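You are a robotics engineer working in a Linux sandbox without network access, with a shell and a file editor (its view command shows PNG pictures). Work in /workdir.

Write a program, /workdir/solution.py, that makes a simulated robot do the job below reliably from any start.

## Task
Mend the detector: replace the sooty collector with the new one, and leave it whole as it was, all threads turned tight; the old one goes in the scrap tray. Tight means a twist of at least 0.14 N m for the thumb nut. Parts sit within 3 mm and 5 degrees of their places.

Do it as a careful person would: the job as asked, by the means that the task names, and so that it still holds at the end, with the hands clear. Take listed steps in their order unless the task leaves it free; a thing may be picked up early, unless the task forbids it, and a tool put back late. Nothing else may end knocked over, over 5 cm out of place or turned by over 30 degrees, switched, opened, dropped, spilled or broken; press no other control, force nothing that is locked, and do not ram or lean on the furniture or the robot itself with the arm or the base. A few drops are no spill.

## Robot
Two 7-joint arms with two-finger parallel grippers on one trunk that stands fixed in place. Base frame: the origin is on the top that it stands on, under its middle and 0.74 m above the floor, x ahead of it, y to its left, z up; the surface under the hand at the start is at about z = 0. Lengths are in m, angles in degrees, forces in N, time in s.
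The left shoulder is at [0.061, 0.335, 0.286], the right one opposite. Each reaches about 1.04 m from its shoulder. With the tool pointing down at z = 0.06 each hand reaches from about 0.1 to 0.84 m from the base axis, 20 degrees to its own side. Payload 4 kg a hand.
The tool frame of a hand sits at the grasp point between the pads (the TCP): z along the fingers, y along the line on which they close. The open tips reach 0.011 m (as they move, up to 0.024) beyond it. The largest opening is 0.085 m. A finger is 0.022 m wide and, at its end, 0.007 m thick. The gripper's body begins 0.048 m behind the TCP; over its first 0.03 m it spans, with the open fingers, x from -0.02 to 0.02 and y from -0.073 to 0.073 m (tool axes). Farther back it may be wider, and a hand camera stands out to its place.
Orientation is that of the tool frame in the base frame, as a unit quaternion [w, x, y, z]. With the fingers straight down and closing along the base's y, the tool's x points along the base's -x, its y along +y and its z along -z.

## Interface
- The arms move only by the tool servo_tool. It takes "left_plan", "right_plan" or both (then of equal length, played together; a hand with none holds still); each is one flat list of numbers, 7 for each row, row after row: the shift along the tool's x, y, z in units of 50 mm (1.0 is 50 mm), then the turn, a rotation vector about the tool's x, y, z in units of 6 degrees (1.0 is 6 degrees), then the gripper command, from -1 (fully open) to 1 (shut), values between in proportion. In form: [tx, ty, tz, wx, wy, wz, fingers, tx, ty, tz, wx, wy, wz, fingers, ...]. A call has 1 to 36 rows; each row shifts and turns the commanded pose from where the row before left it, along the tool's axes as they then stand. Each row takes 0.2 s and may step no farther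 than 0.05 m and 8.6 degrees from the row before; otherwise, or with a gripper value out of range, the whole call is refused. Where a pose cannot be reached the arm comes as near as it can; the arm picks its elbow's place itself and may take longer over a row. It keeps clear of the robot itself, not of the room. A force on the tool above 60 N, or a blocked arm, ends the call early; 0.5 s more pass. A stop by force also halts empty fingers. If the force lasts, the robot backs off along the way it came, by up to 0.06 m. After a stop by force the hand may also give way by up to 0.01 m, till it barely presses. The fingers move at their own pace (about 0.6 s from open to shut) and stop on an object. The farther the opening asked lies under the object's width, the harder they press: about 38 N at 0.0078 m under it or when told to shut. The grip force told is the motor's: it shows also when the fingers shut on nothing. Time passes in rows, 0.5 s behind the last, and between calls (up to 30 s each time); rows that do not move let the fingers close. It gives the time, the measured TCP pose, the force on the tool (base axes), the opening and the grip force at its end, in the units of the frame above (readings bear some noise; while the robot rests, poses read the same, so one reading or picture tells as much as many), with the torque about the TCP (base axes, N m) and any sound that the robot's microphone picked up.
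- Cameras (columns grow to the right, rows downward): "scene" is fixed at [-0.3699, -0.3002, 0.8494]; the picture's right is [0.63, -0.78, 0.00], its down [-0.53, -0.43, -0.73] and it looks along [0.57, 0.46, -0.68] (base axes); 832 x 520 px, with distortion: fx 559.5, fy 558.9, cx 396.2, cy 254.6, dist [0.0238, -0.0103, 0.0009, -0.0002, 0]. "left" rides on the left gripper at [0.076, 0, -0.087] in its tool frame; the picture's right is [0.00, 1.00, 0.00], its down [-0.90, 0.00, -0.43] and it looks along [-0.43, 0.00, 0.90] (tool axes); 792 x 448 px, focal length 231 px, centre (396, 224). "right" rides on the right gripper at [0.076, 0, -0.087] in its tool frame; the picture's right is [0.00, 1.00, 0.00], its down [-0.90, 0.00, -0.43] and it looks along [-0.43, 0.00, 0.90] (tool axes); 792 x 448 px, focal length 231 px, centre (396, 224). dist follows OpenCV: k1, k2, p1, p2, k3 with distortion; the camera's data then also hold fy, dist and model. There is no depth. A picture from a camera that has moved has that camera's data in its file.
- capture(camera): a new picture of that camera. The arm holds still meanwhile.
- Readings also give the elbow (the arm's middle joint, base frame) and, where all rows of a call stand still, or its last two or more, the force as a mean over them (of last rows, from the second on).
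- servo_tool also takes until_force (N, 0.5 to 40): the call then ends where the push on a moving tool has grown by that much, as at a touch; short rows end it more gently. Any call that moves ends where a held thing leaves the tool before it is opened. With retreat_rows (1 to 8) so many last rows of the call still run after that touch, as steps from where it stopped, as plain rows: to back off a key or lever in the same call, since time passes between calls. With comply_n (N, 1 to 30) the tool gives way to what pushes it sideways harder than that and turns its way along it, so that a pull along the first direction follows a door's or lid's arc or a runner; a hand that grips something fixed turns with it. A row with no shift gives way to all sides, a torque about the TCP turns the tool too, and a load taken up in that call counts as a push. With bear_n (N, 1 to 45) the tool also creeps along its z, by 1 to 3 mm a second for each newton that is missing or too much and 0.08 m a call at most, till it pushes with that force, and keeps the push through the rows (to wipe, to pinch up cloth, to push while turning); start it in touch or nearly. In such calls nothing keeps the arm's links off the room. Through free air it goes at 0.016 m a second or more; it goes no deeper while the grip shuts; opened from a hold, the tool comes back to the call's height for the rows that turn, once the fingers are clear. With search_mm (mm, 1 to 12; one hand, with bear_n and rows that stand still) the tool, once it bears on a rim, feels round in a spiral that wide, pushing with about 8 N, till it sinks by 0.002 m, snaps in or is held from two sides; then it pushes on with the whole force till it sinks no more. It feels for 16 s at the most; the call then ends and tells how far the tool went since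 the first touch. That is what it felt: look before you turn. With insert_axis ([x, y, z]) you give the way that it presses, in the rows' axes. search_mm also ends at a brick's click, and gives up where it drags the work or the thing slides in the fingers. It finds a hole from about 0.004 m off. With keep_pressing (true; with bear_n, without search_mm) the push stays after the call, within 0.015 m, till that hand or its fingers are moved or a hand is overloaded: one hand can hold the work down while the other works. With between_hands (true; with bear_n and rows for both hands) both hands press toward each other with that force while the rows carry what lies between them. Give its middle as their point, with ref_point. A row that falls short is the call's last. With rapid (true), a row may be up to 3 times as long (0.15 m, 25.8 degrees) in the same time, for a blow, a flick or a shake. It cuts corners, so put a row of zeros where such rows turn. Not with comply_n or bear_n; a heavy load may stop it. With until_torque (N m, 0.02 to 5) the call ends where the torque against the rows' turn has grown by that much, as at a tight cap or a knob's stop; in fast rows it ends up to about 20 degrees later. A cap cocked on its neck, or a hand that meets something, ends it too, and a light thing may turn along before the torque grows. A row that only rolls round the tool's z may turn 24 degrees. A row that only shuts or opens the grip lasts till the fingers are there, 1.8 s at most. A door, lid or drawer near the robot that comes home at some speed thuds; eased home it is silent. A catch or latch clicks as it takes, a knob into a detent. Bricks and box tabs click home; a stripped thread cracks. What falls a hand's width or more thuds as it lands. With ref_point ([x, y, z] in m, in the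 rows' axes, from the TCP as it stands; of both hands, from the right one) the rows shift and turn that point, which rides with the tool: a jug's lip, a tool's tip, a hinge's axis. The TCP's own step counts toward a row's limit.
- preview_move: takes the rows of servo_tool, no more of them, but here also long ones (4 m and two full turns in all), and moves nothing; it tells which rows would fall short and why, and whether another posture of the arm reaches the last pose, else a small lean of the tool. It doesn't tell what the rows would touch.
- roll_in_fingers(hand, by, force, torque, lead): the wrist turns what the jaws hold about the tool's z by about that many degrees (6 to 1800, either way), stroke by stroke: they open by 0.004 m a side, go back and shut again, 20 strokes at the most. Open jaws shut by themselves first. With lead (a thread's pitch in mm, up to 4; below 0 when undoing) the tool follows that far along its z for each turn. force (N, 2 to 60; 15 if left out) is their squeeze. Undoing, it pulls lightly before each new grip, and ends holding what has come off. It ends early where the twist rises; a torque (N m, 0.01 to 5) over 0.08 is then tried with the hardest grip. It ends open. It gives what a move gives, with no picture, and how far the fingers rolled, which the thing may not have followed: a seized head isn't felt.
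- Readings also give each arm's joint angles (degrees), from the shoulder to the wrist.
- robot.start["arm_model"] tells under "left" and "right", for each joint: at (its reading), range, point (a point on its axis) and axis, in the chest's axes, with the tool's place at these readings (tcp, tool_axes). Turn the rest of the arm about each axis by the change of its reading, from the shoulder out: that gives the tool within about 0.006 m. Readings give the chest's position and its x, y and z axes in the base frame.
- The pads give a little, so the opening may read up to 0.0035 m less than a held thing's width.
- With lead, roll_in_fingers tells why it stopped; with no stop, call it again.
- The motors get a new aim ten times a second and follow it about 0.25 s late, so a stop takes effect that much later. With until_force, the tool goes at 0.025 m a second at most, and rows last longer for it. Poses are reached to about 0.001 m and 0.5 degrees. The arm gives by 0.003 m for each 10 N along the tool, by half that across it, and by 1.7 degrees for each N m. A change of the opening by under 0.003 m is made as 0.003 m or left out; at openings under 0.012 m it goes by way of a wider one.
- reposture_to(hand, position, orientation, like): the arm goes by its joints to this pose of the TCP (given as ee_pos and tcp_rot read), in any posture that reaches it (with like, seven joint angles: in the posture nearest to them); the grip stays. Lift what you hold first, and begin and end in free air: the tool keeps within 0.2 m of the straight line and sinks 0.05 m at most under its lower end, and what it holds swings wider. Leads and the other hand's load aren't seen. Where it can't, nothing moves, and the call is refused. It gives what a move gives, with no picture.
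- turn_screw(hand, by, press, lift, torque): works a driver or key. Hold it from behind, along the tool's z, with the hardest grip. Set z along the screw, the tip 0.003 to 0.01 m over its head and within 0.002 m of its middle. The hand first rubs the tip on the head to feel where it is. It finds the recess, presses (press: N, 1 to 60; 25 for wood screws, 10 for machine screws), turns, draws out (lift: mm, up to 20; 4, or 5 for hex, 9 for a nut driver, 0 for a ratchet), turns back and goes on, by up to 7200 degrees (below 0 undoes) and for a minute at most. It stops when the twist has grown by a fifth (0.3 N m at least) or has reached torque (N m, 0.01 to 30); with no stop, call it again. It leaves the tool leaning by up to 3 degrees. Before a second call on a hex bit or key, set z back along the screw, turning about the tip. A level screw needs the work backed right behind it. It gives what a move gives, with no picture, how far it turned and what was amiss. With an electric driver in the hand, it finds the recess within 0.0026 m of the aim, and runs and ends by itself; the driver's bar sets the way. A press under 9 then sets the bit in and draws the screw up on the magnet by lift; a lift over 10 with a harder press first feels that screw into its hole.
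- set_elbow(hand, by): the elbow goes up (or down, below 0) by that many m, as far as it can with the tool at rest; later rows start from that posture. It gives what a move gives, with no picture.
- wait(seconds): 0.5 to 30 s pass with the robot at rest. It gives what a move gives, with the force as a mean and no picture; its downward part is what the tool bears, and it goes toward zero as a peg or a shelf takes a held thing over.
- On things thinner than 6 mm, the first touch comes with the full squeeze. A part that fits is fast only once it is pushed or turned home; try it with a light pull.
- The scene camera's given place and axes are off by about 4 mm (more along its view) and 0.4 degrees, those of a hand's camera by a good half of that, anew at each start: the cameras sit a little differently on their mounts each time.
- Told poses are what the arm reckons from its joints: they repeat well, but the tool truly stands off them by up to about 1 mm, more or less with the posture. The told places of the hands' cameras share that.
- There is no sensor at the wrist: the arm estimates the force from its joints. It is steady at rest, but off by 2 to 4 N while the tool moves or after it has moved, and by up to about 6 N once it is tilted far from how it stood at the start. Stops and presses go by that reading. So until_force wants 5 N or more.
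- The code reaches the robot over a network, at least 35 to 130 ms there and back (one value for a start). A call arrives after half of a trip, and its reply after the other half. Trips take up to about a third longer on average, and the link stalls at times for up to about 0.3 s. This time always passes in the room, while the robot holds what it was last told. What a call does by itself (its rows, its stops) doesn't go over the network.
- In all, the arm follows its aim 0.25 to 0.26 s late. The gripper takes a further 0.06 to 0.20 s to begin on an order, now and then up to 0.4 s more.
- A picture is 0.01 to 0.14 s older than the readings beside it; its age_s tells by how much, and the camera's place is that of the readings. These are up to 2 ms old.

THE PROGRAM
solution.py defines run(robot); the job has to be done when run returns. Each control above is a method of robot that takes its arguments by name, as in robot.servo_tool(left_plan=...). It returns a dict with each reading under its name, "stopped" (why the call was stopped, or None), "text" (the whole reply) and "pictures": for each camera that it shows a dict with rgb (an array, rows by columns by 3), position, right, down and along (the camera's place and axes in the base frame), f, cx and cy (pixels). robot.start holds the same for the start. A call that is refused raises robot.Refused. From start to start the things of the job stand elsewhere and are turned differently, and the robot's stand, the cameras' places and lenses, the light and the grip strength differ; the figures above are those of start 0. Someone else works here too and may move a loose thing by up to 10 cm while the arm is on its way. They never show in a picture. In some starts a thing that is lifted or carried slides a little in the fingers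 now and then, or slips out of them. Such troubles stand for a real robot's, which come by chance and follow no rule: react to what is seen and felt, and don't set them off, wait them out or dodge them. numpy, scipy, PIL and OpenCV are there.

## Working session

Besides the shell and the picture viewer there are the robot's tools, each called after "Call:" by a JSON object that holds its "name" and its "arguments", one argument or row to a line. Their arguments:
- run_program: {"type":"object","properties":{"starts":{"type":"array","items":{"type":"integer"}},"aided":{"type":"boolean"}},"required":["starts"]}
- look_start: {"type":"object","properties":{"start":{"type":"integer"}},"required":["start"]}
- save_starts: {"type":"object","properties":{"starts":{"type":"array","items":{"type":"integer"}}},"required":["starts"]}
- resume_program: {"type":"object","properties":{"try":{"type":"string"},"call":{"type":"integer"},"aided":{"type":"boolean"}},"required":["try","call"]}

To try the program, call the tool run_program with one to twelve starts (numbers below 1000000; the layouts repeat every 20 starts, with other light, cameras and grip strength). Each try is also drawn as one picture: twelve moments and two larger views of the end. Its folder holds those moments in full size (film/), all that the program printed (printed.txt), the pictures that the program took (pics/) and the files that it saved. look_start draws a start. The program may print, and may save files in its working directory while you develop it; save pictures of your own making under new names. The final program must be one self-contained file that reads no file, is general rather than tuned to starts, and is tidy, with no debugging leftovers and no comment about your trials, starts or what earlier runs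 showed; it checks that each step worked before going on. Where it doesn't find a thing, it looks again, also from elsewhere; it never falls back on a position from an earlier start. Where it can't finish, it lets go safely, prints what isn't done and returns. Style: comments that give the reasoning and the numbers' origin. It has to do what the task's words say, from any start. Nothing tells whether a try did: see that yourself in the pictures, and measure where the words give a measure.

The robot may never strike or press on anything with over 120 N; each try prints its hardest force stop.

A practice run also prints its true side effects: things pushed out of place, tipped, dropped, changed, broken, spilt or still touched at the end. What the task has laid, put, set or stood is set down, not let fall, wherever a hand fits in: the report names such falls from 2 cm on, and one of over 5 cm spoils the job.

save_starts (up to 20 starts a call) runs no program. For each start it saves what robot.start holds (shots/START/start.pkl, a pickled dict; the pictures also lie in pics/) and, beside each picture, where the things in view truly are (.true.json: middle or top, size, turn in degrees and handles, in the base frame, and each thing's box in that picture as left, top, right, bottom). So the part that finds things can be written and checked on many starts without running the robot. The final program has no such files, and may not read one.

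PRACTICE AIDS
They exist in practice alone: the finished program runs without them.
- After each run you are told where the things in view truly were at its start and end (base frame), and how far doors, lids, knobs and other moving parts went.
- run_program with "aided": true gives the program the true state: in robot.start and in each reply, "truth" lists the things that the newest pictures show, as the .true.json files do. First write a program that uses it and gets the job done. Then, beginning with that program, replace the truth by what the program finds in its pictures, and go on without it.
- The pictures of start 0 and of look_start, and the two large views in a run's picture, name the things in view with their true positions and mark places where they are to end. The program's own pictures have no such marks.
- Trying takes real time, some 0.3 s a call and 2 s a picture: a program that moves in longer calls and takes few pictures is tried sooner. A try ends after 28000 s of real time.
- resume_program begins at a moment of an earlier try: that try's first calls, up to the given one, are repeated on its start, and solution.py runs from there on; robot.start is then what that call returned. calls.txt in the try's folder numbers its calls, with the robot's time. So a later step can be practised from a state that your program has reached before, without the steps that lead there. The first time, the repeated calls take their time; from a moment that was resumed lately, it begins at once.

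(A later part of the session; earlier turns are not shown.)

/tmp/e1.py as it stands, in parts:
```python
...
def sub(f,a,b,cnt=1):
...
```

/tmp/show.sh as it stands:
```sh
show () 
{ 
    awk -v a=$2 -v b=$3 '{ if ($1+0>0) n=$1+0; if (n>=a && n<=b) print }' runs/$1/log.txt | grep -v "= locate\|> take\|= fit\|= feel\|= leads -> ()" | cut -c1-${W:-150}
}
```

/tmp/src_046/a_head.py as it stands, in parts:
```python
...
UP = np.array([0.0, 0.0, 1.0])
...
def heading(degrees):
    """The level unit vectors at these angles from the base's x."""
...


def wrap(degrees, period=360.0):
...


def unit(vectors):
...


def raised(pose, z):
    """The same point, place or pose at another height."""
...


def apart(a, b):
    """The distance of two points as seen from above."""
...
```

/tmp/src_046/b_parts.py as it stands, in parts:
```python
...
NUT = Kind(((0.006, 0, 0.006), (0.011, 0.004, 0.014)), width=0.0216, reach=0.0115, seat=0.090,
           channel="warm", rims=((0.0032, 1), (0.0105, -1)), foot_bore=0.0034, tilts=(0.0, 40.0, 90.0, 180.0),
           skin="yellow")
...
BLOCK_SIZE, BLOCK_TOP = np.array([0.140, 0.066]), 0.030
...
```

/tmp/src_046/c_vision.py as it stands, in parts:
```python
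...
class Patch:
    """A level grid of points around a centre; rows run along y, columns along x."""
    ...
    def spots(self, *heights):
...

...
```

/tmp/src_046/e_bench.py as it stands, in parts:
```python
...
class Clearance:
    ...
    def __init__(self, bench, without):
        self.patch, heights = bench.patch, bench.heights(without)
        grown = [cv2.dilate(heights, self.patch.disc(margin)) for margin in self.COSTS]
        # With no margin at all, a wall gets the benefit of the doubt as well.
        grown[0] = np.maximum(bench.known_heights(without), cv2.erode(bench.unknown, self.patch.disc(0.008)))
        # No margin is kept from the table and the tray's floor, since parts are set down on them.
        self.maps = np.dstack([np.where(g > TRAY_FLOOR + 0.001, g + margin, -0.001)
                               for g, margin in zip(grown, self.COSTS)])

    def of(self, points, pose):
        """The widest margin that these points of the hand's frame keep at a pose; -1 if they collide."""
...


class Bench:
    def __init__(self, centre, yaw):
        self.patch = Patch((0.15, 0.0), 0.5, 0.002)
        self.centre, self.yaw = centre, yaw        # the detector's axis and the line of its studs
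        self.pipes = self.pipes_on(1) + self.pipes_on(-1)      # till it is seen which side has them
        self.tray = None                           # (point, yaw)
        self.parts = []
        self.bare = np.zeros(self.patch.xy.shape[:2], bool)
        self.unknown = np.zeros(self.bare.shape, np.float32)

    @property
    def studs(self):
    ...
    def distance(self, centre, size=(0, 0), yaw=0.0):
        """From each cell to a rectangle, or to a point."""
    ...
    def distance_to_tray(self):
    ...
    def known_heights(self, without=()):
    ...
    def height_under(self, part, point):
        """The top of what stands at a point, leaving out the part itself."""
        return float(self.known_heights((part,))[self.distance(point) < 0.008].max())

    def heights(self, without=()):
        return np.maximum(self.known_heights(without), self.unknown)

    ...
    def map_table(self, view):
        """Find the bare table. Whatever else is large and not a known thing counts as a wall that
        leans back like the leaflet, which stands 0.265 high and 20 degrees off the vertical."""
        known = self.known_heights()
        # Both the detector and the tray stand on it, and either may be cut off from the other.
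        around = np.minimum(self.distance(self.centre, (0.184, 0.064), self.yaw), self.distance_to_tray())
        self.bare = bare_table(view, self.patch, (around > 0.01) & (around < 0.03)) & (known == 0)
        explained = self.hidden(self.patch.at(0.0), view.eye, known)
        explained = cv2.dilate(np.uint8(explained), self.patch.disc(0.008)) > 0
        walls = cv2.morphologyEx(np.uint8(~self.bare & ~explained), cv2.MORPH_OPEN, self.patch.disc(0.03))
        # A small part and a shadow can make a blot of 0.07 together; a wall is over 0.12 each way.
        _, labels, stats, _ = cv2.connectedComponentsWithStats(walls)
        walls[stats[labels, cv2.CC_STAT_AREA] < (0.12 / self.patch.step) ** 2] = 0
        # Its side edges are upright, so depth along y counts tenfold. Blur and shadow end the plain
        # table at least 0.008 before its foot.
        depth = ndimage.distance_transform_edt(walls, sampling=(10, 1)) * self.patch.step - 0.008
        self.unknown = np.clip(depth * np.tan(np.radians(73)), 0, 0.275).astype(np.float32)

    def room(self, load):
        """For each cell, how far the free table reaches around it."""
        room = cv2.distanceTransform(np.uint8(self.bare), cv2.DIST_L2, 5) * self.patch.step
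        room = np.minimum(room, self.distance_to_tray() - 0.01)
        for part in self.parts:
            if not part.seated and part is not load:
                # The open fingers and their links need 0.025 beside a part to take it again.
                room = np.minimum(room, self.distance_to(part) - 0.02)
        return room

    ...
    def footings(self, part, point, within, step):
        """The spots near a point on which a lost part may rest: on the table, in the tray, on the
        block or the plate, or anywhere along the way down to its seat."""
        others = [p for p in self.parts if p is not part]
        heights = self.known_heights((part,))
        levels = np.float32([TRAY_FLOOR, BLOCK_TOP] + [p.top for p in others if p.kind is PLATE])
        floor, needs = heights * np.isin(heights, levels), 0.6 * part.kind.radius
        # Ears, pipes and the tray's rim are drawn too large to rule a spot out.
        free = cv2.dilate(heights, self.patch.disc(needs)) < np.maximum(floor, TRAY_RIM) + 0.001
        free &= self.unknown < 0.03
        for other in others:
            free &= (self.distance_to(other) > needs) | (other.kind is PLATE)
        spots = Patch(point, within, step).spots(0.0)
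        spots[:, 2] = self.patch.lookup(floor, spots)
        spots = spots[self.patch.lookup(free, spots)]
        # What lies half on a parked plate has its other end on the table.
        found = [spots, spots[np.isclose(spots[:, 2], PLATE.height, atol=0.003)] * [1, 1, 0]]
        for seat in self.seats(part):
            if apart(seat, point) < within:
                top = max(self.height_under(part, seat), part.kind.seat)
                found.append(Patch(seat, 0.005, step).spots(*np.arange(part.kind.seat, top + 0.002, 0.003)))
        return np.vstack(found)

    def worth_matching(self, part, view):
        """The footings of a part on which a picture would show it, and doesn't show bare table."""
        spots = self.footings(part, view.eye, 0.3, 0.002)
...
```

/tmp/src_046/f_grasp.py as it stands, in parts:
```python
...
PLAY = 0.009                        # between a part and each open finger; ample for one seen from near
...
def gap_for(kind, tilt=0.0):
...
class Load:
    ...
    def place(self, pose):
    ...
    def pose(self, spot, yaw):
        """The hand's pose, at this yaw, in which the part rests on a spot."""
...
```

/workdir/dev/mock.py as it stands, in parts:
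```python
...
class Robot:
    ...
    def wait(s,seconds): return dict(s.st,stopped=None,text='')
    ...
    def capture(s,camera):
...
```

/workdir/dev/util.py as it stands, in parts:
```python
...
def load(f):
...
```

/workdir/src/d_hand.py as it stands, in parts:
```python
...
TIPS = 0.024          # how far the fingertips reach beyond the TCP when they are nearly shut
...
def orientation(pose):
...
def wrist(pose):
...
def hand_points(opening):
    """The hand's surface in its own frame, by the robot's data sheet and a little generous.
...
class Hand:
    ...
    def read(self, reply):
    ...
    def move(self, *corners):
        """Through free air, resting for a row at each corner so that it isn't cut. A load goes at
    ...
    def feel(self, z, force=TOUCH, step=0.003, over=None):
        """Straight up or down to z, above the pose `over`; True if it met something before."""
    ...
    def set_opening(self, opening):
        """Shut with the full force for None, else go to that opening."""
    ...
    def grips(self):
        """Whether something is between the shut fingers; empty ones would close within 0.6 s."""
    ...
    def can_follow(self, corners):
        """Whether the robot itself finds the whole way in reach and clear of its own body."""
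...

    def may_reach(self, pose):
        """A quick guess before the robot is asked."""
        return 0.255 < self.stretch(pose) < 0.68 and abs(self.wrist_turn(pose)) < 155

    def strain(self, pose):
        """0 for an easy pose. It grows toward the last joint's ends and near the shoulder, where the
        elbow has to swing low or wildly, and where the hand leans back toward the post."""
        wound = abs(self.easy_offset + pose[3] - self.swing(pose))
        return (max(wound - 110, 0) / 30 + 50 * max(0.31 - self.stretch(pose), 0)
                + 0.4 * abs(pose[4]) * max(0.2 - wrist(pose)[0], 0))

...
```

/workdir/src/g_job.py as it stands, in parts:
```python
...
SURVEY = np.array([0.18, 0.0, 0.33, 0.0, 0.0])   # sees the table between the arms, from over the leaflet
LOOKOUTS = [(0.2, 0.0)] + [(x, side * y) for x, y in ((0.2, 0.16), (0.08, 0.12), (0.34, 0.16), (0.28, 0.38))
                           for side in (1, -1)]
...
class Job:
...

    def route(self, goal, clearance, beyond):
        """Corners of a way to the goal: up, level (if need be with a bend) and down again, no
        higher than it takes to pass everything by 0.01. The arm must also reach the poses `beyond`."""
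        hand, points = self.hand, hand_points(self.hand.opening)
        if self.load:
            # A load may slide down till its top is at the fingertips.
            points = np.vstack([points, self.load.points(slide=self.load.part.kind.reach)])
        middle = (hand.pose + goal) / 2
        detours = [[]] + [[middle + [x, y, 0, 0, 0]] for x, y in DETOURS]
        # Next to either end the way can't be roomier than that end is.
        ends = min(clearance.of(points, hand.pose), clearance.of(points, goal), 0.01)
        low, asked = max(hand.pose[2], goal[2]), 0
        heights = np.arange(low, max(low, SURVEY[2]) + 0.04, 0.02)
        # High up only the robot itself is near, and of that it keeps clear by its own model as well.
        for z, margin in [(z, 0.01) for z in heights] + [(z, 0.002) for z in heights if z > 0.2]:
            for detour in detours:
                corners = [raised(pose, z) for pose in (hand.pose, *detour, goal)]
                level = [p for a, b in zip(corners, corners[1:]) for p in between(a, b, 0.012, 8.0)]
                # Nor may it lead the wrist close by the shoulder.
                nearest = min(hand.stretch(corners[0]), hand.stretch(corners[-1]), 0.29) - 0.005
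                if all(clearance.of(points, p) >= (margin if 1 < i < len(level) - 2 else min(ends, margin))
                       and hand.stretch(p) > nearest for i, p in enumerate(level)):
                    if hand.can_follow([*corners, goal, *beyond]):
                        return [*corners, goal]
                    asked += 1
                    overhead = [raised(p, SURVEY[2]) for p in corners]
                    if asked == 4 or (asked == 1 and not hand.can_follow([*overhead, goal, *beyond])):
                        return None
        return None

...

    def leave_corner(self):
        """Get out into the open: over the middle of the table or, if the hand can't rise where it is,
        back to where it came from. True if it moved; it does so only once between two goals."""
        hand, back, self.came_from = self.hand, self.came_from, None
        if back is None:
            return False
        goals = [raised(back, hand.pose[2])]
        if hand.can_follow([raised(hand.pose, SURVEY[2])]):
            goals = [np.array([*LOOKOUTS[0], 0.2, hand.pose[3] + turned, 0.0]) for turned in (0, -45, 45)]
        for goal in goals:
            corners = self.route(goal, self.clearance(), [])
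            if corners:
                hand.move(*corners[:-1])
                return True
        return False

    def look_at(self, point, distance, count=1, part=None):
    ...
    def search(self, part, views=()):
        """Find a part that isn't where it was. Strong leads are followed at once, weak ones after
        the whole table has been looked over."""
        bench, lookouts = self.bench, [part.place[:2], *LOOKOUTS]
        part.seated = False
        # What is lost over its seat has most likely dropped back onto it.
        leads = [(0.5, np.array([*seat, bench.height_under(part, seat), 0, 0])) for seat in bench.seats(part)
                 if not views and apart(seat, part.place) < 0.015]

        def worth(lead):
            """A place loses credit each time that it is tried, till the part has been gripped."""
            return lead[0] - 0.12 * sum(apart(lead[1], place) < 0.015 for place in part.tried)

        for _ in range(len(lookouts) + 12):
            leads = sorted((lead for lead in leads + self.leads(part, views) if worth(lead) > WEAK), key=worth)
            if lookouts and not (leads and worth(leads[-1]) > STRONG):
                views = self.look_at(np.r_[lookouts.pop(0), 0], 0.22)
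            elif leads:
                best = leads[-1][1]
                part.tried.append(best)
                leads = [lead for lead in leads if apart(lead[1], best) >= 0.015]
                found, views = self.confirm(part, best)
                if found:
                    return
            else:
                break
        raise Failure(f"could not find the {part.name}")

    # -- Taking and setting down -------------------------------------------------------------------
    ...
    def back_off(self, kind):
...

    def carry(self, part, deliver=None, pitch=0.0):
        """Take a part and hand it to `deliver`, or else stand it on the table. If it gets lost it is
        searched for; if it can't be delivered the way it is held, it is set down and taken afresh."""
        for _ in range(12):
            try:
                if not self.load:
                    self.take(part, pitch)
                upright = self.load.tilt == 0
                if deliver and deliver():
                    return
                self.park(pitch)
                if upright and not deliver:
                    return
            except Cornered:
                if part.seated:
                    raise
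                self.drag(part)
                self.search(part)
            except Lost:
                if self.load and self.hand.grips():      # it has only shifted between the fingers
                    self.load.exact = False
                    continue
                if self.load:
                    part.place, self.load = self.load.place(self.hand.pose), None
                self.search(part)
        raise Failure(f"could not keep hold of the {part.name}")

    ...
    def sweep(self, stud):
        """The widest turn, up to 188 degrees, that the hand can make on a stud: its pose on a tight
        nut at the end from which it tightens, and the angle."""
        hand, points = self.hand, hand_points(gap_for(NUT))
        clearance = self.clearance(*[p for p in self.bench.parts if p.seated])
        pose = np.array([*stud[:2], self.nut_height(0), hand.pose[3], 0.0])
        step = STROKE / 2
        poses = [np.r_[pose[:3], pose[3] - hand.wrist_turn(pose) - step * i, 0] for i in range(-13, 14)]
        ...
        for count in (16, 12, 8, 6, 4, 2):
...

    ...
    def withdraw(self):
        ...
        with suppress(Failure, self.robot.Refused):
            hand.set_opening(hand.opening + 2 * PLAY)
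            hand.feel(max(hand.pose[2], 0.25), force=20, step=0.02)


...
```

View /workdir/runs/047_start310/film/11_1392s.png

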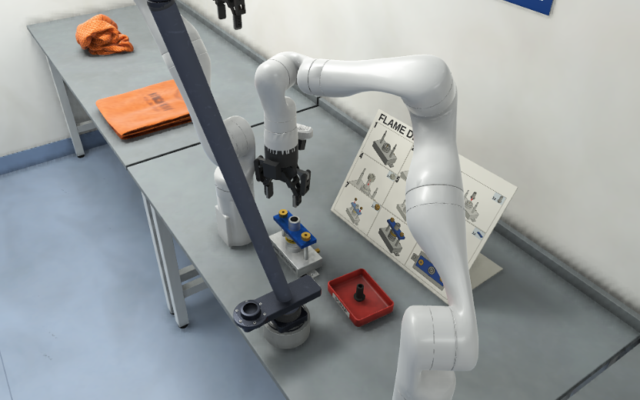

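```bash
cd /workdir; . /tmp/show.sh; grep -n "STEP" runs/047_start316/log.txt | cut -c1-80; n=$(grep "STEP taking off the chimney" runs/047_start316/log.txt | awk '{print $1}'); W=175 show 047_start316 $n 900 | grep -v "preview\|= approach" | head -75
```

```text
1:0 t=0 STEP finding the parts
37:29 t=70 STEP taking off the first nut
78:100 t=207 STEP taking off the second nut
199:357 t=518 STEP taking off the clamp plate
212:372 t=547 STEP taking off the chimney
328:504 t=849 STEP taking off the insulator ring
372 t=547     = set_down [0.2740 -0.1160 0.0251 -30.0 0.0] -> None [0.2741 -0.1162 0.0754 -29.9 -0.1] 
372 t=547 STEP taking off the chimney
          T new c[0.158, -0.009, 0.022]y64.0t0 detec[0.138, 0.185, 0.083]y-90.0t0 clamp[0.274, -0.117, 0.005]y-30.0t0 thumb[0.226, 0.316, 0.007]y-148.0t0 thumb[0.05, 0.172, 0.
372 t=547 > carry chimney
379 t=558     = reach_for -> (O(0.0 [0.1377 0.1851 0.1080 -45.5 0.0] t0 g46) False) chimney [0.1377 0.1851 0.0500 89.5 0.0] 
381 t=561     = grip -> None 27.200 [0.0009 0.0000 0.0583] -0.106 0.000 False 
382    reply ['stopped in row 16 (right hand): the held thing left the tool; the commanded pose is now the measured one']
382 t=565     ! feel Lost 
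382 t=565   ! take Lost 
383 t=566   > search chimney
383 t=566     > confirm chimney [0.1377 0.1851 0.0920 0.0 0.0]
391 t=576       = sight -> False chimney [0.1377 0.1851 0.0920 0.0 0.0] 
          T detec[0.121, 0.169, 0.097]y-86.0t35 
391 t=576     < confirm -> (False (V V)) 
391 t=576     = leads -> list8 cpu11
395 t=593     = leads -> ((0.258 [0.0618 0.1699 0.0169 3.0 50.0]) (0.226 [0.0601 0.1814 0.0161 18.9 47.2]) (0.181 [0.1262 0.1726 0.1155 43.0 146.0]) (0.197 [0.0729 0.2059 0.06
399 t=604     = leads -> ((0.173 [0.0831 0.1662 0.0469 -3.0 50.0]) (0.260 [0.1304 0.1607 0.1125 86.0 146.0]) (0.227 [0.0975 0.1657 0.0596 177.0 140.0]) (0.212 [0.1731 0.1821 0
403 t=616     = leads -> ((0.296 [0.1317 0.1801 0.0860 0.0 0.0]) (0.335 [0.1103 0.1655 0.0300 0.0 0.0]) (0.277 [0.1337 0.1761 0.1190 0.0 180.0]) (0.298 [0.1387 0.1761 0.1340 0
407 t=627     = leads -> ((0.306 [0.0837 0.1214 0.0280 123.0 102.5]) (0.245 [0.0639 0.1713 0.0169 337.0 50.0]) (0.167 [0.0775 0.1631 0.0169 283.0 50.0]) (0.155 [0.1599 0.0932 
411 t=640     = leads -> ((0.301 [0.1216 0.1653 0.1125 40.0 146.0]) (0.354 [0.0605 0.1697 0.0145 -9.1 41.3]) (0.143 [0.2124 -0.0514 0.0596 300.0 140.0]) (0.150 [0.2554 -0.0784
415 t=652     = leads -> ((0.224 [0.0862 0.1432 0.0596 140.0 140.0]) (0.205 [0.0654 0.1630 0.0169 314.0 50.0]) (0.122 [-0.0148 -0.0748 0.0596 140.0 140.0]) (0.125 [0.1430 -0.0
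419 t=663     = leads -> ((0.123 [0.2532 -0.0485 0.0553 -134.3 133.0]) (0.086 [0.1780 -0.1028 0.0596 260.0 140.0]) (0.119 [0.2495 -0.0672 0.0189 -119.9 59.1]) (0.045 [0.2013 -
423 t=672     = leads -> ((0.235 [0.3212 -0.1446 0.0660 0.0 180.0]) (0.204 [0.2471 -0.1014 0.0169 331.0 50.0]) (0.249 [0.2932 -0.1266 0.0000 0.0 0.0]) (0.176 [0.2739 -0.1187 0
427 t=683     = leads -> ((0.093 [0.2301 0.3324 0.0217 -60.0 80.0]) (0.144 [0.2087 0.3201 0.0220 311.0 90.0]) (0.049 [0.2773 0.2812 0.0660 0.0 180.0]) (0.062 [0.2853 0.3782 0.
431 t=692     = leads -> ((0.033 [-0.0095 -0.3828 0.0596 0.0 140.0]) (0.036 [0.1215 -0.3987 0.0610 171.6 142.7]) (0.006 [-0.0015 -0.3982 0.0169 17.0 50.0]) (0.017 [0.0918 -0.2
431 t=692     > confirm chimney [0.0605 0.1697 0.0145 -9.1 41.3]
439 t=707       = sight -> False chimney [0.0605 0.1697 0.0145 -9.1 41.3] 
          T detec[0.121, 0.169, 0.097]y-86.0t35 
439 t=707     < confirm -> (False (V V)) 
439 t=707     = leads -> list8 cpu8
439 t=707     > confirm chimney [0.1103 0.1655 0.0300 0.0 0.0]
447 t=726       = sight -> False chimney [0.1103 0.1655 0.0300 0.0 0.0] 
          T detec[0.121, 0.169, 0.097]y-86.0t35 
447 t=726     < confirm -> (False (V V)) 
447 t=726     = leads -> list8 cpu9
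447 t=726     > confirm chimney [0.2463 0.3303 0.0000 0.0 0.0]
455 t=752       = sight -> False chimney [0.2463 0.3303 0.0000 0.0 0.0] 
          T detec[0.121, 0.169, 0.097]y-86.0t35 
455 t=752     < confirm -> (False (V V)) 
455 t=752     = leads -> list8 cpu3
455 t=752     > confirm chimney [0.0837 0.1214 0.0280 123.0 102.5]
463 t=770       = sight -> True chimney [0.0792 0.1501 0.0220 237.0 90.0] 
          T detec[0.062, 0.123, 0.021]y-28.0t93 
463 t=770     < confirm -> (True (V V)) 
468 t=780     = sight -> True chimney [0.0777 0.1510 0.0220 240.0 90.0] 
          T detec[0.062, 0.123, 0.021]y-28.0t93 
470 t=785     = reach_for -> (O(21.1 [0.0525 0.1073 0.0265 -120.0 6.0] t90 g62) False) chimney [0.0777 0.1510 0.0220 240.0 90.0] 
472 t=787     = grip -> None 27.200 [0.0488 0.0000 0.0102] -84.116 90.000 False 
473 t=789   > park 0.000
479 t=809     = set_down [0.4974 -0.1000 0.0271 -180.0 5.9] -> None [0.4979 -0.0998 0.0770 -180.1 5.8] 
486 t=817     = sight -> True chimney [0.5501 -0.0973 0.0220 180.0 90.0] 
          T detec[0.517, -0.097, 0.022]y-90.0t90 
488 t=822     = reach_for -> (O(2.4 [0.4918 -0.0973 0.0267 -180.0 42.0] t0 g62) False) chimney [0.5501 -0.0973 0.0220 180.0 90.0] cpu3
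490 t=824     = grip -> None 27.600 [0.0392 0.0000 0.0422] -47.801 0.000 False 
491 t=826   > park 0.000
504 t=849     = set_down [0.3355 -0.2397 0.0574 -60.0 -47.8] -> None [0.3353 -0.2398 0.1079 -60.0 -47.4] 
504 t=849 STEP taking off the insulator ring
          T new c[0.158, -0.009, 0.022]y64.0t0 detec[0.338, -0.244, 0.033]y-5.0t0 clamp[0.274, -0.117, 0.005]y-30.0t0 thumb[0.048, 0.174, 0.007]y29.0t0 scrap[0.118, -0.115, 0.
504 t=849 > carry insulator ring
515 t=863     = reach_for -> (O(0.0 [0.1377 0.1851 0.0850 -60.5 0.0] t0 g47) False) insulator ring [0.1377 0.1851 0.0590 89.5 0.0] 
518 t=866     ! grip Lost 
518 t=866   ! take Lost 
518 t=866   > search insulator ring
518 t=866     > confirm insulator ring [0.1377 0.1851 0.0920 0.0 0.0]
526 t=876       = sight -> False insulator ring [0.1377 0.1851 0.0920 0.0 0.0] 
          T insul[0.138, 0.185, 0.049]y-91.0t0 insul[0.083, 0.156, 0.015]y-27.0t90 
526 t=876     < confirm -> (False (V V)) 
526 t=876     = leads -> list8 cpu4
530 t=884     = leads -> ((0.298 [0.1417 0.1945 0.0786 -73.3 30.4]) (0.403 [0.1869 0.1913 0.0150 177.0 90.0]) (0.277 [0.1424 0.1970 0.0947 -70.9 35.5]) (0.322 [0.1719 0.1750 0
534 t=890     = leads -> ((0.319 [0.0885 0.1619 0.0150 240.0 90.0]) (0.359 [0.2740 -0.1221 0.0000 0.0 0.0]) (0.454 [0.1427 0.1791 0.0590 0.0 0.0]) (0.247 [0.1480 0.1549 0.0300
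538 t=897     = leads -> ((0.253 [0.2711 -0.1071 0.0194 64.2 38.8]) (0.282 [0.0798 0.1496 0.0150 63.0 90.0]) (0.278 [0.2711 -0.1190 0.0039 94.0 15.0]) (0.272 [0.1830 0.1459 0.
542 t=904     = leads -> ((0.398 [0.0825 0.1497 0.0150 60.0 90.0]) (0.247 [0.0791 -0.0611 0.0134 -29.0 39.0]) (0.319 [0.2918 -0.1695 0.0150 63.0 90.0]) (0.278 [0.2415 -0.1072 
546 t=912     = leads -> ((0.287 [0.1328 0.1839 0.0782 -56.0 28.7]) (0.234 [0.1280 0.1791 0.0942 346.0 33.0]) (0.227 [0.0683 0.1377 0.0150 66.0 90.0]) (0.262 [0.2741 -0.1234 0
550 t=920     = leads -> ((0.293 [0.0823 0.1490 0.0150 60.0 90.0]) (0.231 [0.0764 0.1385 0.0150 320.0 90.0]) (0.177 [0.0858 -0.0649 0.0108 -160.0 27.0]) (0.233 [0.1363 -0.0679
554 t=928     = leads -> ((0.330 [0.2288 -0.0869 0.0150 149.0 90.0]) (0.231 [0.2571 0.2228 0.0150 343.0 90.0]) (0.186 [0.0718 -0.0737 0.0150 211.0 90.0]) (0.320 [0.0730 -0.098
```

```bash
cd /workdir; cat runs/046_start316/printed.txt | head -20; wc -l runs/046_start316/calls.txt; ls runs/046_start316/pics | grep png | tr '\n' ' ' | cut -c1-1500; for r in 041 045 047; do grep -c "fit_on -> False" runs/${r}_start*/log.txt | awk -F: '{s+=$2} END {print s}'; done; grep -h -B6 "fit_on -> False" runs/04[157]_start*/log.txt | grep -v "^   " | cut -c1-140 | grep -A1 "stray mm\|feel" | head -40
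```

```text
Stopped while fitting the clamp plate: could not keep hold of the clamp plate.
Not done: fitting the clamp plate; screwing on the first nut; screwing on the second nut; tightening the first nut; checking the scrap tray.
859 runs/046_start316/calls.txt
000_left.png 000_right.png 000_scene.png 006_right.png 011_right.png 016_right.png 021_right.png 026_right.png 031_right.png 036_right.png 044_right.png 141_right.png 402_right.png 418_right.png 434_right.png 450_right.png 460_right.png 467_right.png 472_right.png 476_right.png 484_right.png 489_right.png 496_right.png 500_right.png 508_right.png 513_right.png 520_right.png 524_right.png 531_right.png 537_right.png 544_right.png 548_right.png 555_right.png 572_right.png 576_right.png 580_right.png 584_right.png 598_right.png 602_right.png 606_right.png 610_right.png 614_right.png 618_right.png 622_right.png 626_right.png 630_right.png 641_right.png 645_right.png 649_right.png 654_right.png 658_right.png 662_right.png 666_right.png 674_right.png 678_right.png 682_right.png 686_right.png 690_right.png 694_right.png 698_right.png 708_right.png 713_right.png 717_right.png 722_right.png 726_right.png 730_right.png 734_right.png 738_right.png 742_right.png 756_right.png 760_right.png 764_right.png 768_right.png 772_right.png 776_right.png 780_right.png 784_right.png 797_right.png 801_right.png 806_right.png 810_right.png 822_right.png 826_right.png 830_right.png 834_right.png 838_right.png 842_right.png 846_right.png 860_right.png 864_right.png 877_right.png 881_right.png 896_right.png 900_right.png 904_right.png 
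9
5
4
473 t=829     stray mm 1.998 K0.0216 0.011
473 t=829     = load_stray 0.011 -> 0.002 [0.1374 0.1855 0.1178 30.0 -0.1] 
--
266 t=520     = feel 0.041 -> False 41.100 
268 t=520     = fit -> ([0.1280 -0.1545 0.0001 0.0 0.0] 1.000) 
--
271 t=525     = feel 0.075 -> False 75.400 
271 t=525   > fit_on [0.1380 0.0853 0.0480] list49
--
244 t=498     = feel 0.041 -> False 41.000 
246 t=499     = fit -> ([0.0937 -0.0314 0.0004 0.0 0.0] 0.655) 
--
249 t=503     = feel 0.075 -> False 74.600 
249 t=503   > fit_on [0.1382 0.1352 0.0480] list49
--
247 t=493     = feel 0.040 -> False 40.100 
249 t=494     = fit -> ([0.0172 0.2353 0.0000 -0.0 0.0] 1.000) 
--
252 t=499     = feel 0.074 -> False 74.000 
252 t=499   > fit_on [0.1380 0.1353 0.0480] list49
--
284 t=569     = feel 0.049 -> False 49.600 
284 t=569     = reach_for -> (O(5.6 [-0.0069 0.1627 0.0492 -135.1 -12.0] t0 g34 ROUGH) False) new collector [-0.0138 0.1558 -0.0000 74.9 0.0
--
287 t=574     = feel 0.084 -> False 84.000 
287 t=574   > fit_on [0.1380 0.1353 0.0480] list49
--
331 t=644     stray mm 3.957 K0.0292 0.012
331 t=644     = load_stray 0.012 -> 0.004 [0.1376 0.1339 0.1113 -90.6 0.1] 
--
431 t=654     = feel 0.040 -> False 40.900 
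433 t=655     = fit -> ([0.0451 -0.1054 -0.0003 0.0 0.0] 0.990) 
--
436 t=660     = feel 0.076 -> False 75.500 
436 t=660   > fit_on [0.1379 0.1853 0.0480] list49
--
530 t=790     = feel 0.027 -> False 26.900 
532 t=791     = fit -> ([0.2853 0.3721 -0.0002 -61.3 0.0] 1.000) 
--
535 t=795     = feel 0.042 -> False 42.100 
```

```bash
cd /workdir; awk '$1>=500 && $1<=545' runs/046_start316/calls.txt | tr '\n' ';' | cut -c1-1500; echo; cat /tmp/sheet.py; python /tmp/sheet.py 046_start316 537 584
```

```text
500 752.2 s wait;501 752.3 s capture;502 754.1 s servo_tool;503 755.1 s wait;504 756.4 s servo_tool;505 757.1 s preview_move;506 763.1 s servo_tool;507 764.1 s wait;508 764.2 s capture;509 765.2 s servo_tool;510 766.2 s servo_tool;511 768.9 s servo_tool;512 770.0 s servo_tool;513 771.4 s preview_move;514 779.2 s servo_tool;515 780.8 s servo_tool;516 780.8 s preview_move;517 783.4 s servo_tool;518 784.3 s servo_tool;519 785.4 s servo_tool;520 786.6 s servo_tool;521 787.3 s preview_move;522 789.1 s servo_tool;523 790.1 s wait;524 790.2 s capture;525 791.1 s preview_move;526 792.9 s servo_tool;527 794.0 s wait;528 794.0 s capture;529 795.0 s preview_move;530 796.8 s servo_tool;531 797.8 s wait;532 797.9 s capture;533 799.0 s servo_tool;534 801.2 s servo_tool;535 802.2 s wait;536 802.3 s capture;537 804.1 s servo_tool;538 805.2 s wait;539 806.5 s servo_tool;540 807.8 s preview_move;541 815.1 s servo_tool;542 817.2 s servo_tool;543 818.1 s servo_tool;544 819.3 s servo_tool;545 820.6 s servo_tool;

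import sys; sys.path.insert(0,'/workdir/dev')
from util import *
run=sys.argv[1]; a,b=int(sys.argv[2]),int(sys.argv[3]); step=int(sys.argv[4]) if len(sys.argv)>4 else 1
caps=[l.split() for l in open(f'/workdir/runs/{run}/calls.txt') if 'capture' in l]
P=pics(run); ims=[]
for i in range(a,min(b,len(P)),step):
    im=P[i]['rgb'][20:300,206:586,::-1].copy(); im=cv2.resize(im,(266,196))
    cv2.putText(im,f"{i} c{caps[i][0]} t{caps[i][1][:-2]}",(3,14),0,0.45,(0,255,255),1); cv2.putText(im,str(np.round(P[i]['position'],2).tolist()),(3,190),0,0.4,(0,255,255),1); ims.append(im)
grid(ims,6)Traceback (most recent call last):
  File "/tmp/sheet.py", line 9, in <module>
    grid(ims,6)
    ~~~~^^^^^^^
  File "/workdir/dev/util.py", line 14, in grid
    cv2.imwrite(out,np.vstack([np.hstack(ims[i:i+cols]) for i in range(0,len(ims),cols)]))
                    ~~~~~~~~~^^^^^^^^^^^^^^^^^^^^^^^^^^^^^^^^^^^^^^^^^^^^^^^^^^^^^^^^^^^^
    return _nx.concatenate(arrs, 0, dtype=dtype, casting=casting)
           ~~~~~~~~~~~~~~~^^^^^^^^^^^^^^^^^^^^^^^^^^^^^^^^^^^^^^^
ValueError: need at least one array to concatenate
```

```bash
cd /workdir; cat > solution.py <<'EOF'
def run(robot):
    print(robot.start["text"][:900])
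    robot.capture(camera="right")
    print(robot.wait(seconds=0.5)["text"][:700])
EOF
```

```text
(no output)
```

Call:
{"name": "resume_program", "arguments": {
  "try": "046_start316",
  "call": 511,
  "aided": true
}}

```text
start 316: the program ran to its end; ended at 770 s after 2 calls; force stops 0; side effects: fid chimney is still touched; picture: runs/048_start316/film.png
truly, at the start (base frame, m): new collector middle [0.158, -0.009, 0.022], turned 64.0 degrees; detector chimney middle [0.138, 0.185, 0.083], turned -90.0 degrees; clamp plate middle [0.138, 0.185, 0.085], turned -90.0 degrees; thumb nut middle [0.138, 0.135, 0.097], turned -90.0 degrees; scrap tray top [0.118, -0.115, 0.004], turned -90.0 degrees; leaflet middle [0.359, 0.214, 0.133], turned -101.0 degrees; scrap tray middle [0.118, -0.115, 0.013], turned -90.0 degrees
truly, at the end (base frame, m): detector chimney middle [0.138, 0.185, 0.083], turned -90.0 degrees; clamp plate middle [0.138, 0.186, 0.085], turned -90.0 degrees; thumb nut middle [0.227, 0.317, 0.007], turned -147.0 degrees; thumb nut middle [0.05, 0.172, 0.007], turned 27.0 degrees; sooty collector middle [0.114, -0.09, 0.026], turned 1.0 degrees; scrap tray top [0.118, -0.115, 0.004], turned -90.0 degrees; leaflet middle [0.359, 0.214, 0.133], turned -101.0 degrees; scrap tray middle [0.118, -0.115, 0.013], turned -90.0 degrees
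time_s: 768.9
left_ee_pos: [0.2504, 0.6802, 0.4203]
left_tcp_rot: [0.0, -0.002, 1.0, -0.002]
left_ft_force: [0.5, 0.8, -1.3]
left_moment: [0.12, 0.08, -0.02]
left_opening: 0.0851
left_grip_force: 0.0
left_joint angles: [-107.0, 30.7, -84.6, 70.6, 31.3, 104.0, -148.6]
left_elbow: [-0.012, 0.527, 0.651]
right_ee_pos: [0.1378, 0.1857, 0.1257]
right_tcp_rot: [0.001, 0.709, 0.705, -0.001]
right_ft_force: [0.1, 0.3, 0.5]
right_moment: [-0.23, -0.07, 0.05]
right_opening: 0.0279
right_grip_force: 39.1
right_joint angles: [65.8, 42.0, -26.8, 85.1, 20.8, 58.1, -8.1]
right_elbow: [0.18, -0.078, 0.6]
right joints allow a turn about the tool's z of: [210.0, -210.0]
chest position: [0.0003, -0.0001, 0.2859]
chest axes: [[1.0, 0.0, 0.0], [0.0, 1.0, 0.0], [0.0, 0.0, 1.0]]
stopped in row 10 (right hand): the held thing left the tool; the commanded pose is now the measured one
time_s: 770.0
left_ee_pos: [0.2504, 0.6802, 0.4203]
left_tcp_rot: [0.0, -0.002, 1.0, -0.002]
left_ft_force: [0.5, 0.8, -1.4]
left_mean force: [0.53, 0.82, -1.34]
left_moment: [0.12, 0.06, -0.03]
left_opening: 0.0851
left_grip_force: 0.0
left_joint angles: [-107.0, 30.7, -84.6, 70.6, 31.3, 104.0, -148.6]
left_elbow: [-0.012, 0.527, 0.651]
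right_ee_pos: [0.1378, 0.1857, 0.1257]
right_tcp_rot: [0.001, 0.709, 0.705, -0.001]
right_ft_force: [0.1, 0.4, 0.1]
right_mean force: [0.07, 0.42, 0.16]
right_moment: [-0.19, 0.0, 0.03]
right_opening: 0.0279
right_grip_force: 38.5
right_joint angles: [65.8, 42.0, -26.8, 85.1, 20.8, 58.1, -8.1]
right_elbow: [0.18, -0.078, 0.6]
chest position: [0.0003, -0.0001
```

```bash
cd /workdir; grep "ELBOW\|LOW\|sweep ->\|STEP\|set_down" runs/047_start315/log.txt | cut -c1-170
```

```text
0 t=0 STEP finding the parts
29 t=70 STEP taking off the first nut
30 t=70       < sweep -> ([0.0375 0.0850 0.1165 -51.3 0.0] 94.000) 
160 t=265     = set_down [0.1620 0.1880 0.0265 -60.0 0.0] -> None [0.1621 0.1874 0.0774 -60.2 0.4] 
160 t=265 STEP taking off the second nut
161 t=265       < sweep -> ([0.0375 0.1850 0.1165 39.6 0.0] 94.000) 
290 t=455     = set_down [0.2100 0.2360 0.0265 -30.0 0.0] -> None [0.2103 0.2363 0.0763 -29.9 -0.0] 
290 t=455 STEP taking off the clamp plate
305 t=482     = set_down [0.1620 -0.0674 0.0248 -90.0 0.2] -> None [0.1612 -0.0684 0.0750 -89.8 0.1] 
305 t=482 STEP taking off the chimney
320 t=514     = set_down [0.2100 0.3165 0.0579 -90.0 0.1] -> None [0.2090 0.3166 0.1081 -90.2 0.2] 
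320 t=514 STEP taking off the insulator ring
336 t=546     = set_down [0.3220 -0.1799 0.0260 -90.0 -0.1] -> None [0.3223 -0.1801 0.0760 -89.6 -0.1] 
336 t=546 STEP scrapping the sooty collector
354 t=582   = set_down [0.0210 -0.1334 0.0449 60.0 17.9] -> None [0.0203 -0.1328 0.0944 60.1 17.7] 
358 t=587 STEP fitting the new collector
407 t=701     = set_down [0.2487 -0.1359 0.0262 -30.0 0.2] -> None [0.2480 -0.1363 0.0760 -30.1 0.3] 
441 t=746        LOW elbow (0.381 -0.116 0.454)
442 t=747        LOW elbow (0.418 -0.122 0.363)
443 t=750        LOW elbow (0.440 -0.161 0.221)
445 t=752        ELBOW raised (0.440 -0.161 0.223) (0.441 -0.159 0.230) (0.147 0.217 0.037)
446 t=754     = set_down [0.1460 0.2172 0.0356 -90.0 62.3] -> None [0.1458 0.2170 0.0874 -90.0 62.5] 
451 t=757        ELBOW raised (0.441 -0.150 0.284) (0.411 -0.121 0.386) (0.146 0.217 0.087)
478 t=793 STEP fitting the insulator ring
502 t=832 STEP fitting the chimney
525 t=871 STEP fitting the clamp plate
549 t=905 STEP screwing on the first nut
562 t=920   < sweep -> ([0.0375 0.0850 0.1165 208.0 0.0] 23.500) 
1096 t=1524 STEP screwing on the second nut
1110 t=1545   < sweep -> ([0.0375 0.1850 0.1165 152.3 0.0] 188.000) 
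1191 t=1724 STEP tightening the first nut
1192 t=1724 < sweep -> ([0.0375 0.0850 0.1165 235.3 0.0] 47.000) 
1255 t=1800 STEP checking the scrap tray
```

```bash
cd /workdir; cat > /tmp/bend.py <<'EOF'
import re,glob,numpy as np,sys
sys.path.insert(0,'/workdir')
src=''.join(open(f).read() for f in sorted(glob.glob('/workdir/src/[a-g]_*.py'))); exec(src)
def bend(pose,sh):
    w=wrist(pose); d=np.linalg.norm(w-sh); u=(w-sh)/d; n=unit(UP-u[2]*u)
    a=(0.42**2-0.314**2+d*d)/(2*d); h=np.sqrt(max(0.42**2-a*a,0))
    z=orientation(pose)[:,2]
    fa=np.degrees(np.arctan2(-h,d-a)); za=np.degrees(np.arctan2(z@n,z@u))
    return wrap(fa-za), np.degrees(np.arcsin(z@np.cross(u,n))), d
rows=[]
for f in sorted(glob.glob('/workdir/runs/04[1-7]_start*/log.txt')):
    n=int(f.split('start')[1].split('/')[0]); sh=np.array([0.061,0.335 if n%20==19 else -0.335,0.286])
    low=None; ev=[]
    for l in open(f):
        m=re.search(r'LOW elbow \((\S+) (\S+) (\S+)\)',l) or re.search(r'ELBOW raised \((\S+) (\S+) (\S+)\)',l)
        if m: low=min(low or 1,float(m[3]))
        m=re.search(r'approach -> O\(\S+ \[(.*?)\]',l)
        if m:
            p=np.array(m[1].split(),float); b,s,d=bend(p,sh); rows.append((b,s,d,low or 0.6,p[4],f[14:26],l.split()[0])); low=None
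rows.sort(key=lambda r:r[0])
B=np.array([r[:5] for r in rows])
for lo,hi in zip([-200,-60,-45,-30,-15,0,15,30],[-60,-45,-30,-15,0,15,30,200]):
    k=(B[:,0]>=lo)&(B[:,0]<hi); print(lo,hi,k.sum(),'low',np.sum(B[k,3]<0.46),'min',B[k,3].min() if k.any() else None)
for r in rows:
    if r[3]<0.46 or r[0]<-45: print(np.round(r[:5],2),*r[5:])
EOF
python /tmp/bend.py | head -70
```

```text
-200 -60 1 low 1 min 0.363
-60 -45 0 low 0 min None
-45 -30 0 low 0 min None
-30 -15 2 low 0 min 0.6
-15 0 3 low 0 min 0.6
0 15 27 low 0 min 0.6
15 30 92 low 1 min 0.448
30 200 934 low 33 min 0.221
[-76.06 -15.02   0.31   0.36  62.3 ] 047_start315 442
[19.47  0.    0.35  0.45  0.  ] 045_start214 170
[36.17  0.    0.48  0.45  0.  ] 045_start217 97
[36.17  0.    0.48  0.45  0.  ] 045_start227 105
[38.23  0.    0.49  0.45  0.  ] 045_start212 168
[38.23  0.    0.49  0.45  0.  ] 045_start218 97
[40.33  0.    0.51  0.44  0.  ] 045_start216 97
[40.33  0.    0.51  0.44  0.  ] 047_start316 97
[42.36 -0.    0.51  0.39  0.  ] 045_start227 312
[42.39 -0.    0.51  0.43  0.  ] 047_start307 288
[44.65  0.    0.54  0.45  0.  ] 045_start226 167
[47.37  0.    0.49  0.43  0.  ] 045_start226 173
[47.4   0.    0.49  0.39  0.  ] 045_start227 182
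[47.4   0.    0.49  0.43  0.  ] 045_start218 173
[49.64  0.    0.58  0.42  0.  ] 045_start211 97
[51.13  0.    0.59  0.43  0.  ] 045_start224 168
[51.71  0.    0.58  0.22  0.  ] 047_start315 458
[52.11  0.    0.59  0.46  0.  ] 045_start215 248
[54.63 -0.    0.54  0.46  0.  ] 045_start226 103
[54.65 -0.    0.54  0.44  0.  ] 045_start217 104
[54.7  -0.    0.54  0.46  0.  ] 045_start224 104
[ 5.569e+01  1.000e-02  5.400e-01  4.300e-01 -1.000e-01] 045_start215 647
[56.14  0.21  0.55  0.42 -0.3 ] 045_start218 479
[57.86  0.    0.63  0.4   0.  ] 045_start227 176
[57.86  0.    0.63  0.43  0.  ] 047_start307 104
[ 57.98  12.28   0.61   0.42 -12.5 ] 045_start212 250
[58.64  0.    0.63  0.38  0.  ] 047_start310 113
[60.93  0.    0.59  0.43  0.  ] 047_start316 115
[61.03  0.    0.59  0.43  0.  ] 045_start216 114
[ 6.292e+01 -4.000e-02  6.000e-01  3.600e-01 -1.000e-01] 045_start216 632
[65.65 -0.12  0.67  0.42  0.5 ] 045_start217 183
[66.98  0.    0.67  0.39  0.  ] 045_start216 353
[66.98  0.    0.67  0.4   0.  ] 047_start316 354
[67.81  0.1   0.68  0.39 -0.1 ] 045_start224 183
[ 82.74 -29.7    0.63   0.43  41.6 ] 047_start307 272
```

```bash
cd /workdir; cat > /tmp/e2.py <<'EOF'
exec(open('/tmp/e1.py').read())
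# B: larger map, parking well inside it
sub(E,"self.patch = Patch((0.15, 0.0), 0.5, 0.002)","self.patch = Patch((0.15, 0.0), 0.6, 0.002)")
sub(E,"return float(self.known_heights((part,))[self.distance(point) < 0.008].max())",
      "return float(self.known_heights((part,))[self.distance(point) < 0.008].max(initial=0))")
sub(E,"""        room = cv2.distanceTransform(np.uint8(self.bare), cv2.DIST_L2, 5) * self.patch.step
        room = np.minimum(room, self.distance_to_tray() - 0.01)
""","""        room = cv2.distanceTransform(np.uint8(self.bare), cv2.DIST_L2, 5) * self.patch.step
        # A part has to stay on the map even if someone moves it by 0.1.
        room = np.minimum(room, 0.48 - self.distance(self.patch.xy.mean(axis=(0, 1))))
        room = np.minimum(room, self.distance_to_tray() - 0.01)
""")
# E: the room's wall
sub(E,"""        self.unknown = np.clip(depth * np.tan(np.radians(73)), 0, 0.275).astype(np.float32)
""","""        self.unknown = np.clip(depth * np.tan(np.radians(73)), 0, 0.275).astype(np.float32)
        # The studs stand in line with the bench, and the room's wall is 0.54 to one side of them.
        self.unknown[self.distance(self.centre, (2.0, 0.0), self.yaw) > 0.47] = 1.0
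""")
# D: perched parts
sub(E,"""        self.patch, heights = bench.patch, bench.heights(without)
""","""        self.patch, heights = bench.patch, np.maximum(bench.heights(without), bench.keep_out)
""")
sub(E,"""        self.unknown = np.zeros(self.bare.shape, np.float32)
""","""        self.unknown = np.zeros(self.bare.shape, np.float32)
        self.keep_out = np.float32(0)              # heights that a lost part may reach, wherever it is
""")
sub(E,"""    def heights(self, without=()):
""","""    def perch(self, part):
        \"\"\"The heights up to which a part that was just lost may stand, if that was over the detector.\"\"\"
        near = self.distance(part.place) < part.kind.radius + 0.03
        height = self.height_under(part, part.place)
        return np.float32(near * (height > BLOCK_TOP) * (height + part.kind.height))

    def heights(self, without=()):
""")
sub(E,"""                top = max(self.height_under(part, seat), part.kind.seat)
                found.append(Patch(seat, 0.005, step).spots(*np.arange(part.kind.seat, top + 0.002, 0.003)))
""","""                top = max(self.height_under(part, seat), part.kind.seat)
                heights = np.arange(part.kind.seat, top + 0.002, 0.003)
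                found.append(Patch(seat, 0.005, step).spots(*heights))
                if apart(seat, point) < 0.005:      # it may hang there askew
                    found.append(Patch(seat, part.kind.height / 2, 0.002).spots(*heights))
""")
sub(G,"""        part.seated = False
        # What is lost over""","""        part.seated, bench.keep_out = False, bench.perch(part)
        # What is lost over""")
sub(G,"""                if found:
                    return
            else:
                break
""","""                if found:
                    bench.keep_out = np.float32(0)
                    return
            else:
                break
""")
# C: jaws that close on something else
sub(G,"""            except Lost:
                if self.load and self.hand.grips():      # it has only shifted between the fingers
                    self.load.exact = False
                    continue
                if self.load:
                    part.place, self.load = self.load.place(self.hand.pose), None
                self.search(part)
""","""            except Lost:
                if self.load and self.still_held():
                    self.load.exact = False
                else:
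                    self.search(part)
""")
sub(G,"""    def carry(self, part, deliver=None, pitch=0.0):
""","""    def still_held(self):
        \"\"\"Whether a load that was reported gone has only shifted between the fingers. Down on the stack
        they would close on what it was threaded on, so there they let go in any case.\"\"\"
        hand, part = self.hand, self.load.part
        part.place, tips = self.load.place(hand.pose), hand.pose[:3] + TIPS * hand.axes[:, 2]
        if tips[2] < self.bench.height_under(part, tips):
            self.back_off(part.kind)
        elif not hand.grips():
            self.load = None
        return self.load is not None

    def carry(self, part, deliver=None, pitch=0.0):
""")
# A: stuck under the other arm
sub(G,"""        hand, back, self.came_from = self.hand, self.came_from, None
        if back is None:
            return False
        goals = [raised(back, hand.pose[2])]
        if hand.can_follow([raised(hand.pose, SURVEY[2])]):
            goals = [np.array([*LOOKOUTS[0], 0.2, hand.pose[3] + turned, 0.0]) for turned in (0, -45, 45)]
        for goal in goals:
            corners = self.route(goal, self.clearance(), [])
            if corners:
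                hand.move(*corners[:-1])
                return True
        return False
""","""        if self.came_from is None:
            return False
        hand, moved, self.came_from = self.hand, self.find_headroom(), None
        for turned in (0, -45, 45):
            corners = self.route(np.array([*LOOKOUTS[0], 0.2, hand.pose[3] + turned, 0.0]), self.clearance(), [])
            if corners:
                hand.move(*corners[:-1])
                return True
        return moved
""")
sub(G,"""    def leave_corner(self):
        \"\"\"Get out into the open: over the middle of the table or, if the hand can't rise where it is,
        back to where it came from. True if it moved; it does so only once between two goals.\"\"\"
""","""    def find_headroom(self):
        \"\"\"If the hand can't rise where it is, as under the other arm's shoulder, move it aside or
        back to where it came from. True if it moved.\"\"\"
        hand = self.hand
        if hand.can_follow([raised(hand.pose, SURVEY[2])]):
            return False
        goals = [hand.pose + np.r_[length * heading(way), 0, 0] for length in (0.03, 0.06) for way in range(0, 360, 45)]
        clearance, back = self.clearance(), [] if self.came_from is None else [raised(self.came_from, hand.pose[2])]
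        for goal in goals + back:
            if clearance.of(self.moving_points(), goal) > 0:
                corners = self.route(goal, clearance, [raised(goal, SURVEY[2])])
                if corners:
                    hand.move(*corners)
                    return True
        return False

    def leave_corner(self):
        \"\"\"Get out over the middle of the table. True if it moved; it does so only once between two goals.\"\"\"
""")
sub(G,"""        hand, points = self.hand, hand_points(self.hand.opening)
        if self.load:
            # A load may slide down till its top is at the fingertips.
            points = np.vstack([points, self.load.points(slide=self.load.part.kind.reach)])
        middle""","""        hand, points = self.hand, self.moving_points()
        middle""")
sub(G,"""    def route(self, goal, clearance, beyond):
""","""    def moving_points(self):
        \"\"\"The hand and its load, which may slide down till its top is at the fingertips.\"\"\"
        points = hand_points(self.hand.opening)
        return np.vstack([points, self.load.points(slide=self.load.part.kind.reach)]) if self.load else points

    def route(self, goal, clearance, beyond):
""")
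sub(G,"""        hand, points = self.hand, hand_points(gap_for(NUT))
        clearance = self.clearance(*[p""","""        self.find_headroom()
        hand, points = self.hand, hand_points(gap_for(NUT))
        clearance = self.clearance(*[p""")
sub(G,"""            hand.set_opening(hand.opening + 2 * PLAY)
            hand.feel(max(hand.pose[2], 0.25), force=20, step=0.02)
""","""            hand.set_opening(hand.opening + 2 * PLAY)
            hand.feel(max(hand.pose[2], 0.25), force=20, step=0.02)
""")
# F: fingers pointing away from the shoulder
sub(D,"""    def may_reach(self, pose):
""","""    def tuck(self, pose):
        \"\"\"How far the wrist bends the fingers under while the elbow is up, for an upper arm of 0.42 and
        a forearm of 0.314. Rather than bend them the other way, the arm drops its elbow.\"\"\"
        stretch = self.stretch(pose)
        fingers = orientation(pose)[:, 2] @ (wrist(pose) - self.shoulder) / stretch
        forearm = (stretch ** 2 + 0.314 ** 2 - 0.42 ** 2) / (2 * stretch * 0.314)
        return np.degrees(np.subtract(*np.arccos(np.clip([fingers, forearm], -1, 1))))

    def may_reach(self, pose):
""")
sub(D,"""        return (max(wound - 110, 0) / 30 + 50 * max(0.31 - self.stretch(pose), 0)
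                + 0.4""","""        return (max(wound - 110, 0) / 30 + 50 * max(0.31 - self.stretch(pose), 0) + max(-15 - self.tuck(pose), 0) / 10
                + 0.4""")
EOF
python /tmp/e2.py && ./build.sh && awk 'length>120' solution.py; sed -n '/def footings/,/return np.vstack(found)/p' src/e_bench.py | head -8; cat dev/util.py
```

```text
1934 solution.py
    def footings(self, part, point, within, step):
        """The spots near a point on which a lost part may rest: on the table, in the tray, on the
        block or the plate, or anywhere along the way down to its seat."""
        others = [p for p in self.parts if p is not part]
        heights = self.known_heights((part,))
        levels = np.float32([TRAY_FLOOR, BLOCK_TOP] + [p.top for p in others if p.kind is PLATE])
        floor, needs = heights * np.isin(heights, levels), 0.6 * part.kind.radius
        # Ears, pipes and the tray's rim are drawn too large to rule a spot out.
import glob,json,os,re,cv2,numpy as np
def load(f):
    d=json.load(open(f[:-4]+'.json')); d['rgb']=cv2.imread(f)[:,:,::-1].copy(); d['file']=f; return d
def pics(run,hand=True):
    fs=sorted(glob.glob(f'/workdir/runs/{run}/pics/*.png'),key=lambda f:int(os.path.basename(f).split('_')[0]))
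    return [load(f) for f in fs if 'scene' not in f and not os.path.basename(f).startswith('000')]
DET={s:(0.138,0.135) for s in range(20)}
DET.update({1:(0.038,0.135),15:(0.038,0.135),5:(0.138,0.085),13:(0.138,0.085),10:(0.138,0.185),16:(0.138,0.185),19:(0.062,-0.135)})
NEW=dict(enumerate([(.115,.047),(.115,.117),(.182,-.018),(.258,-.018),(.281,.146),(.056,-.145),(.091,-.031),(.017,.235),(.231,.239),(.145,.011),(.045,-.105),(.271,.095),(.066,.241),(.084,.199),(.174,.26),(.162,.089),(.158,-.009),(.261,.187),(.087,.068),(.148,.03)]))
LEAF={0:(0.392,0.1,-102),1:(0.309,0.256,-93),2:(0.337,0.163,-86),3:(0.377,0.252,-93),4:(0.441,0.111,-96),5:(0.456,0.03,-100),6:(0.304,0.086,-86),7:(0.372,0.019,-84),8:(0.442,0.056,-105),9:(0.45,0.164,-81),10:(0.42,0.073,-87),11:(0.455,0.137,-94),12:(0.464,0.118,-101),13:(0.446,0.186,-84),14:(0.343,0.192,-91),15:(0.346,0.171,-107),16:(0.359,0.214,-101),17:(0.456,0.194,-104),18:(0.426,0.1,-84),19:(-0.239,-0.089,93)}
def grid(ims,cols,out='/tmp/a.png'):
    ims=list(ims)
    while len(ims)%cols: ims.append(ims[0]*0)
    cv2.imwrite(out,np.vstack([np.hstack(ims[i:i+cols]) for i in range(0,len(ims),cols)]))
```

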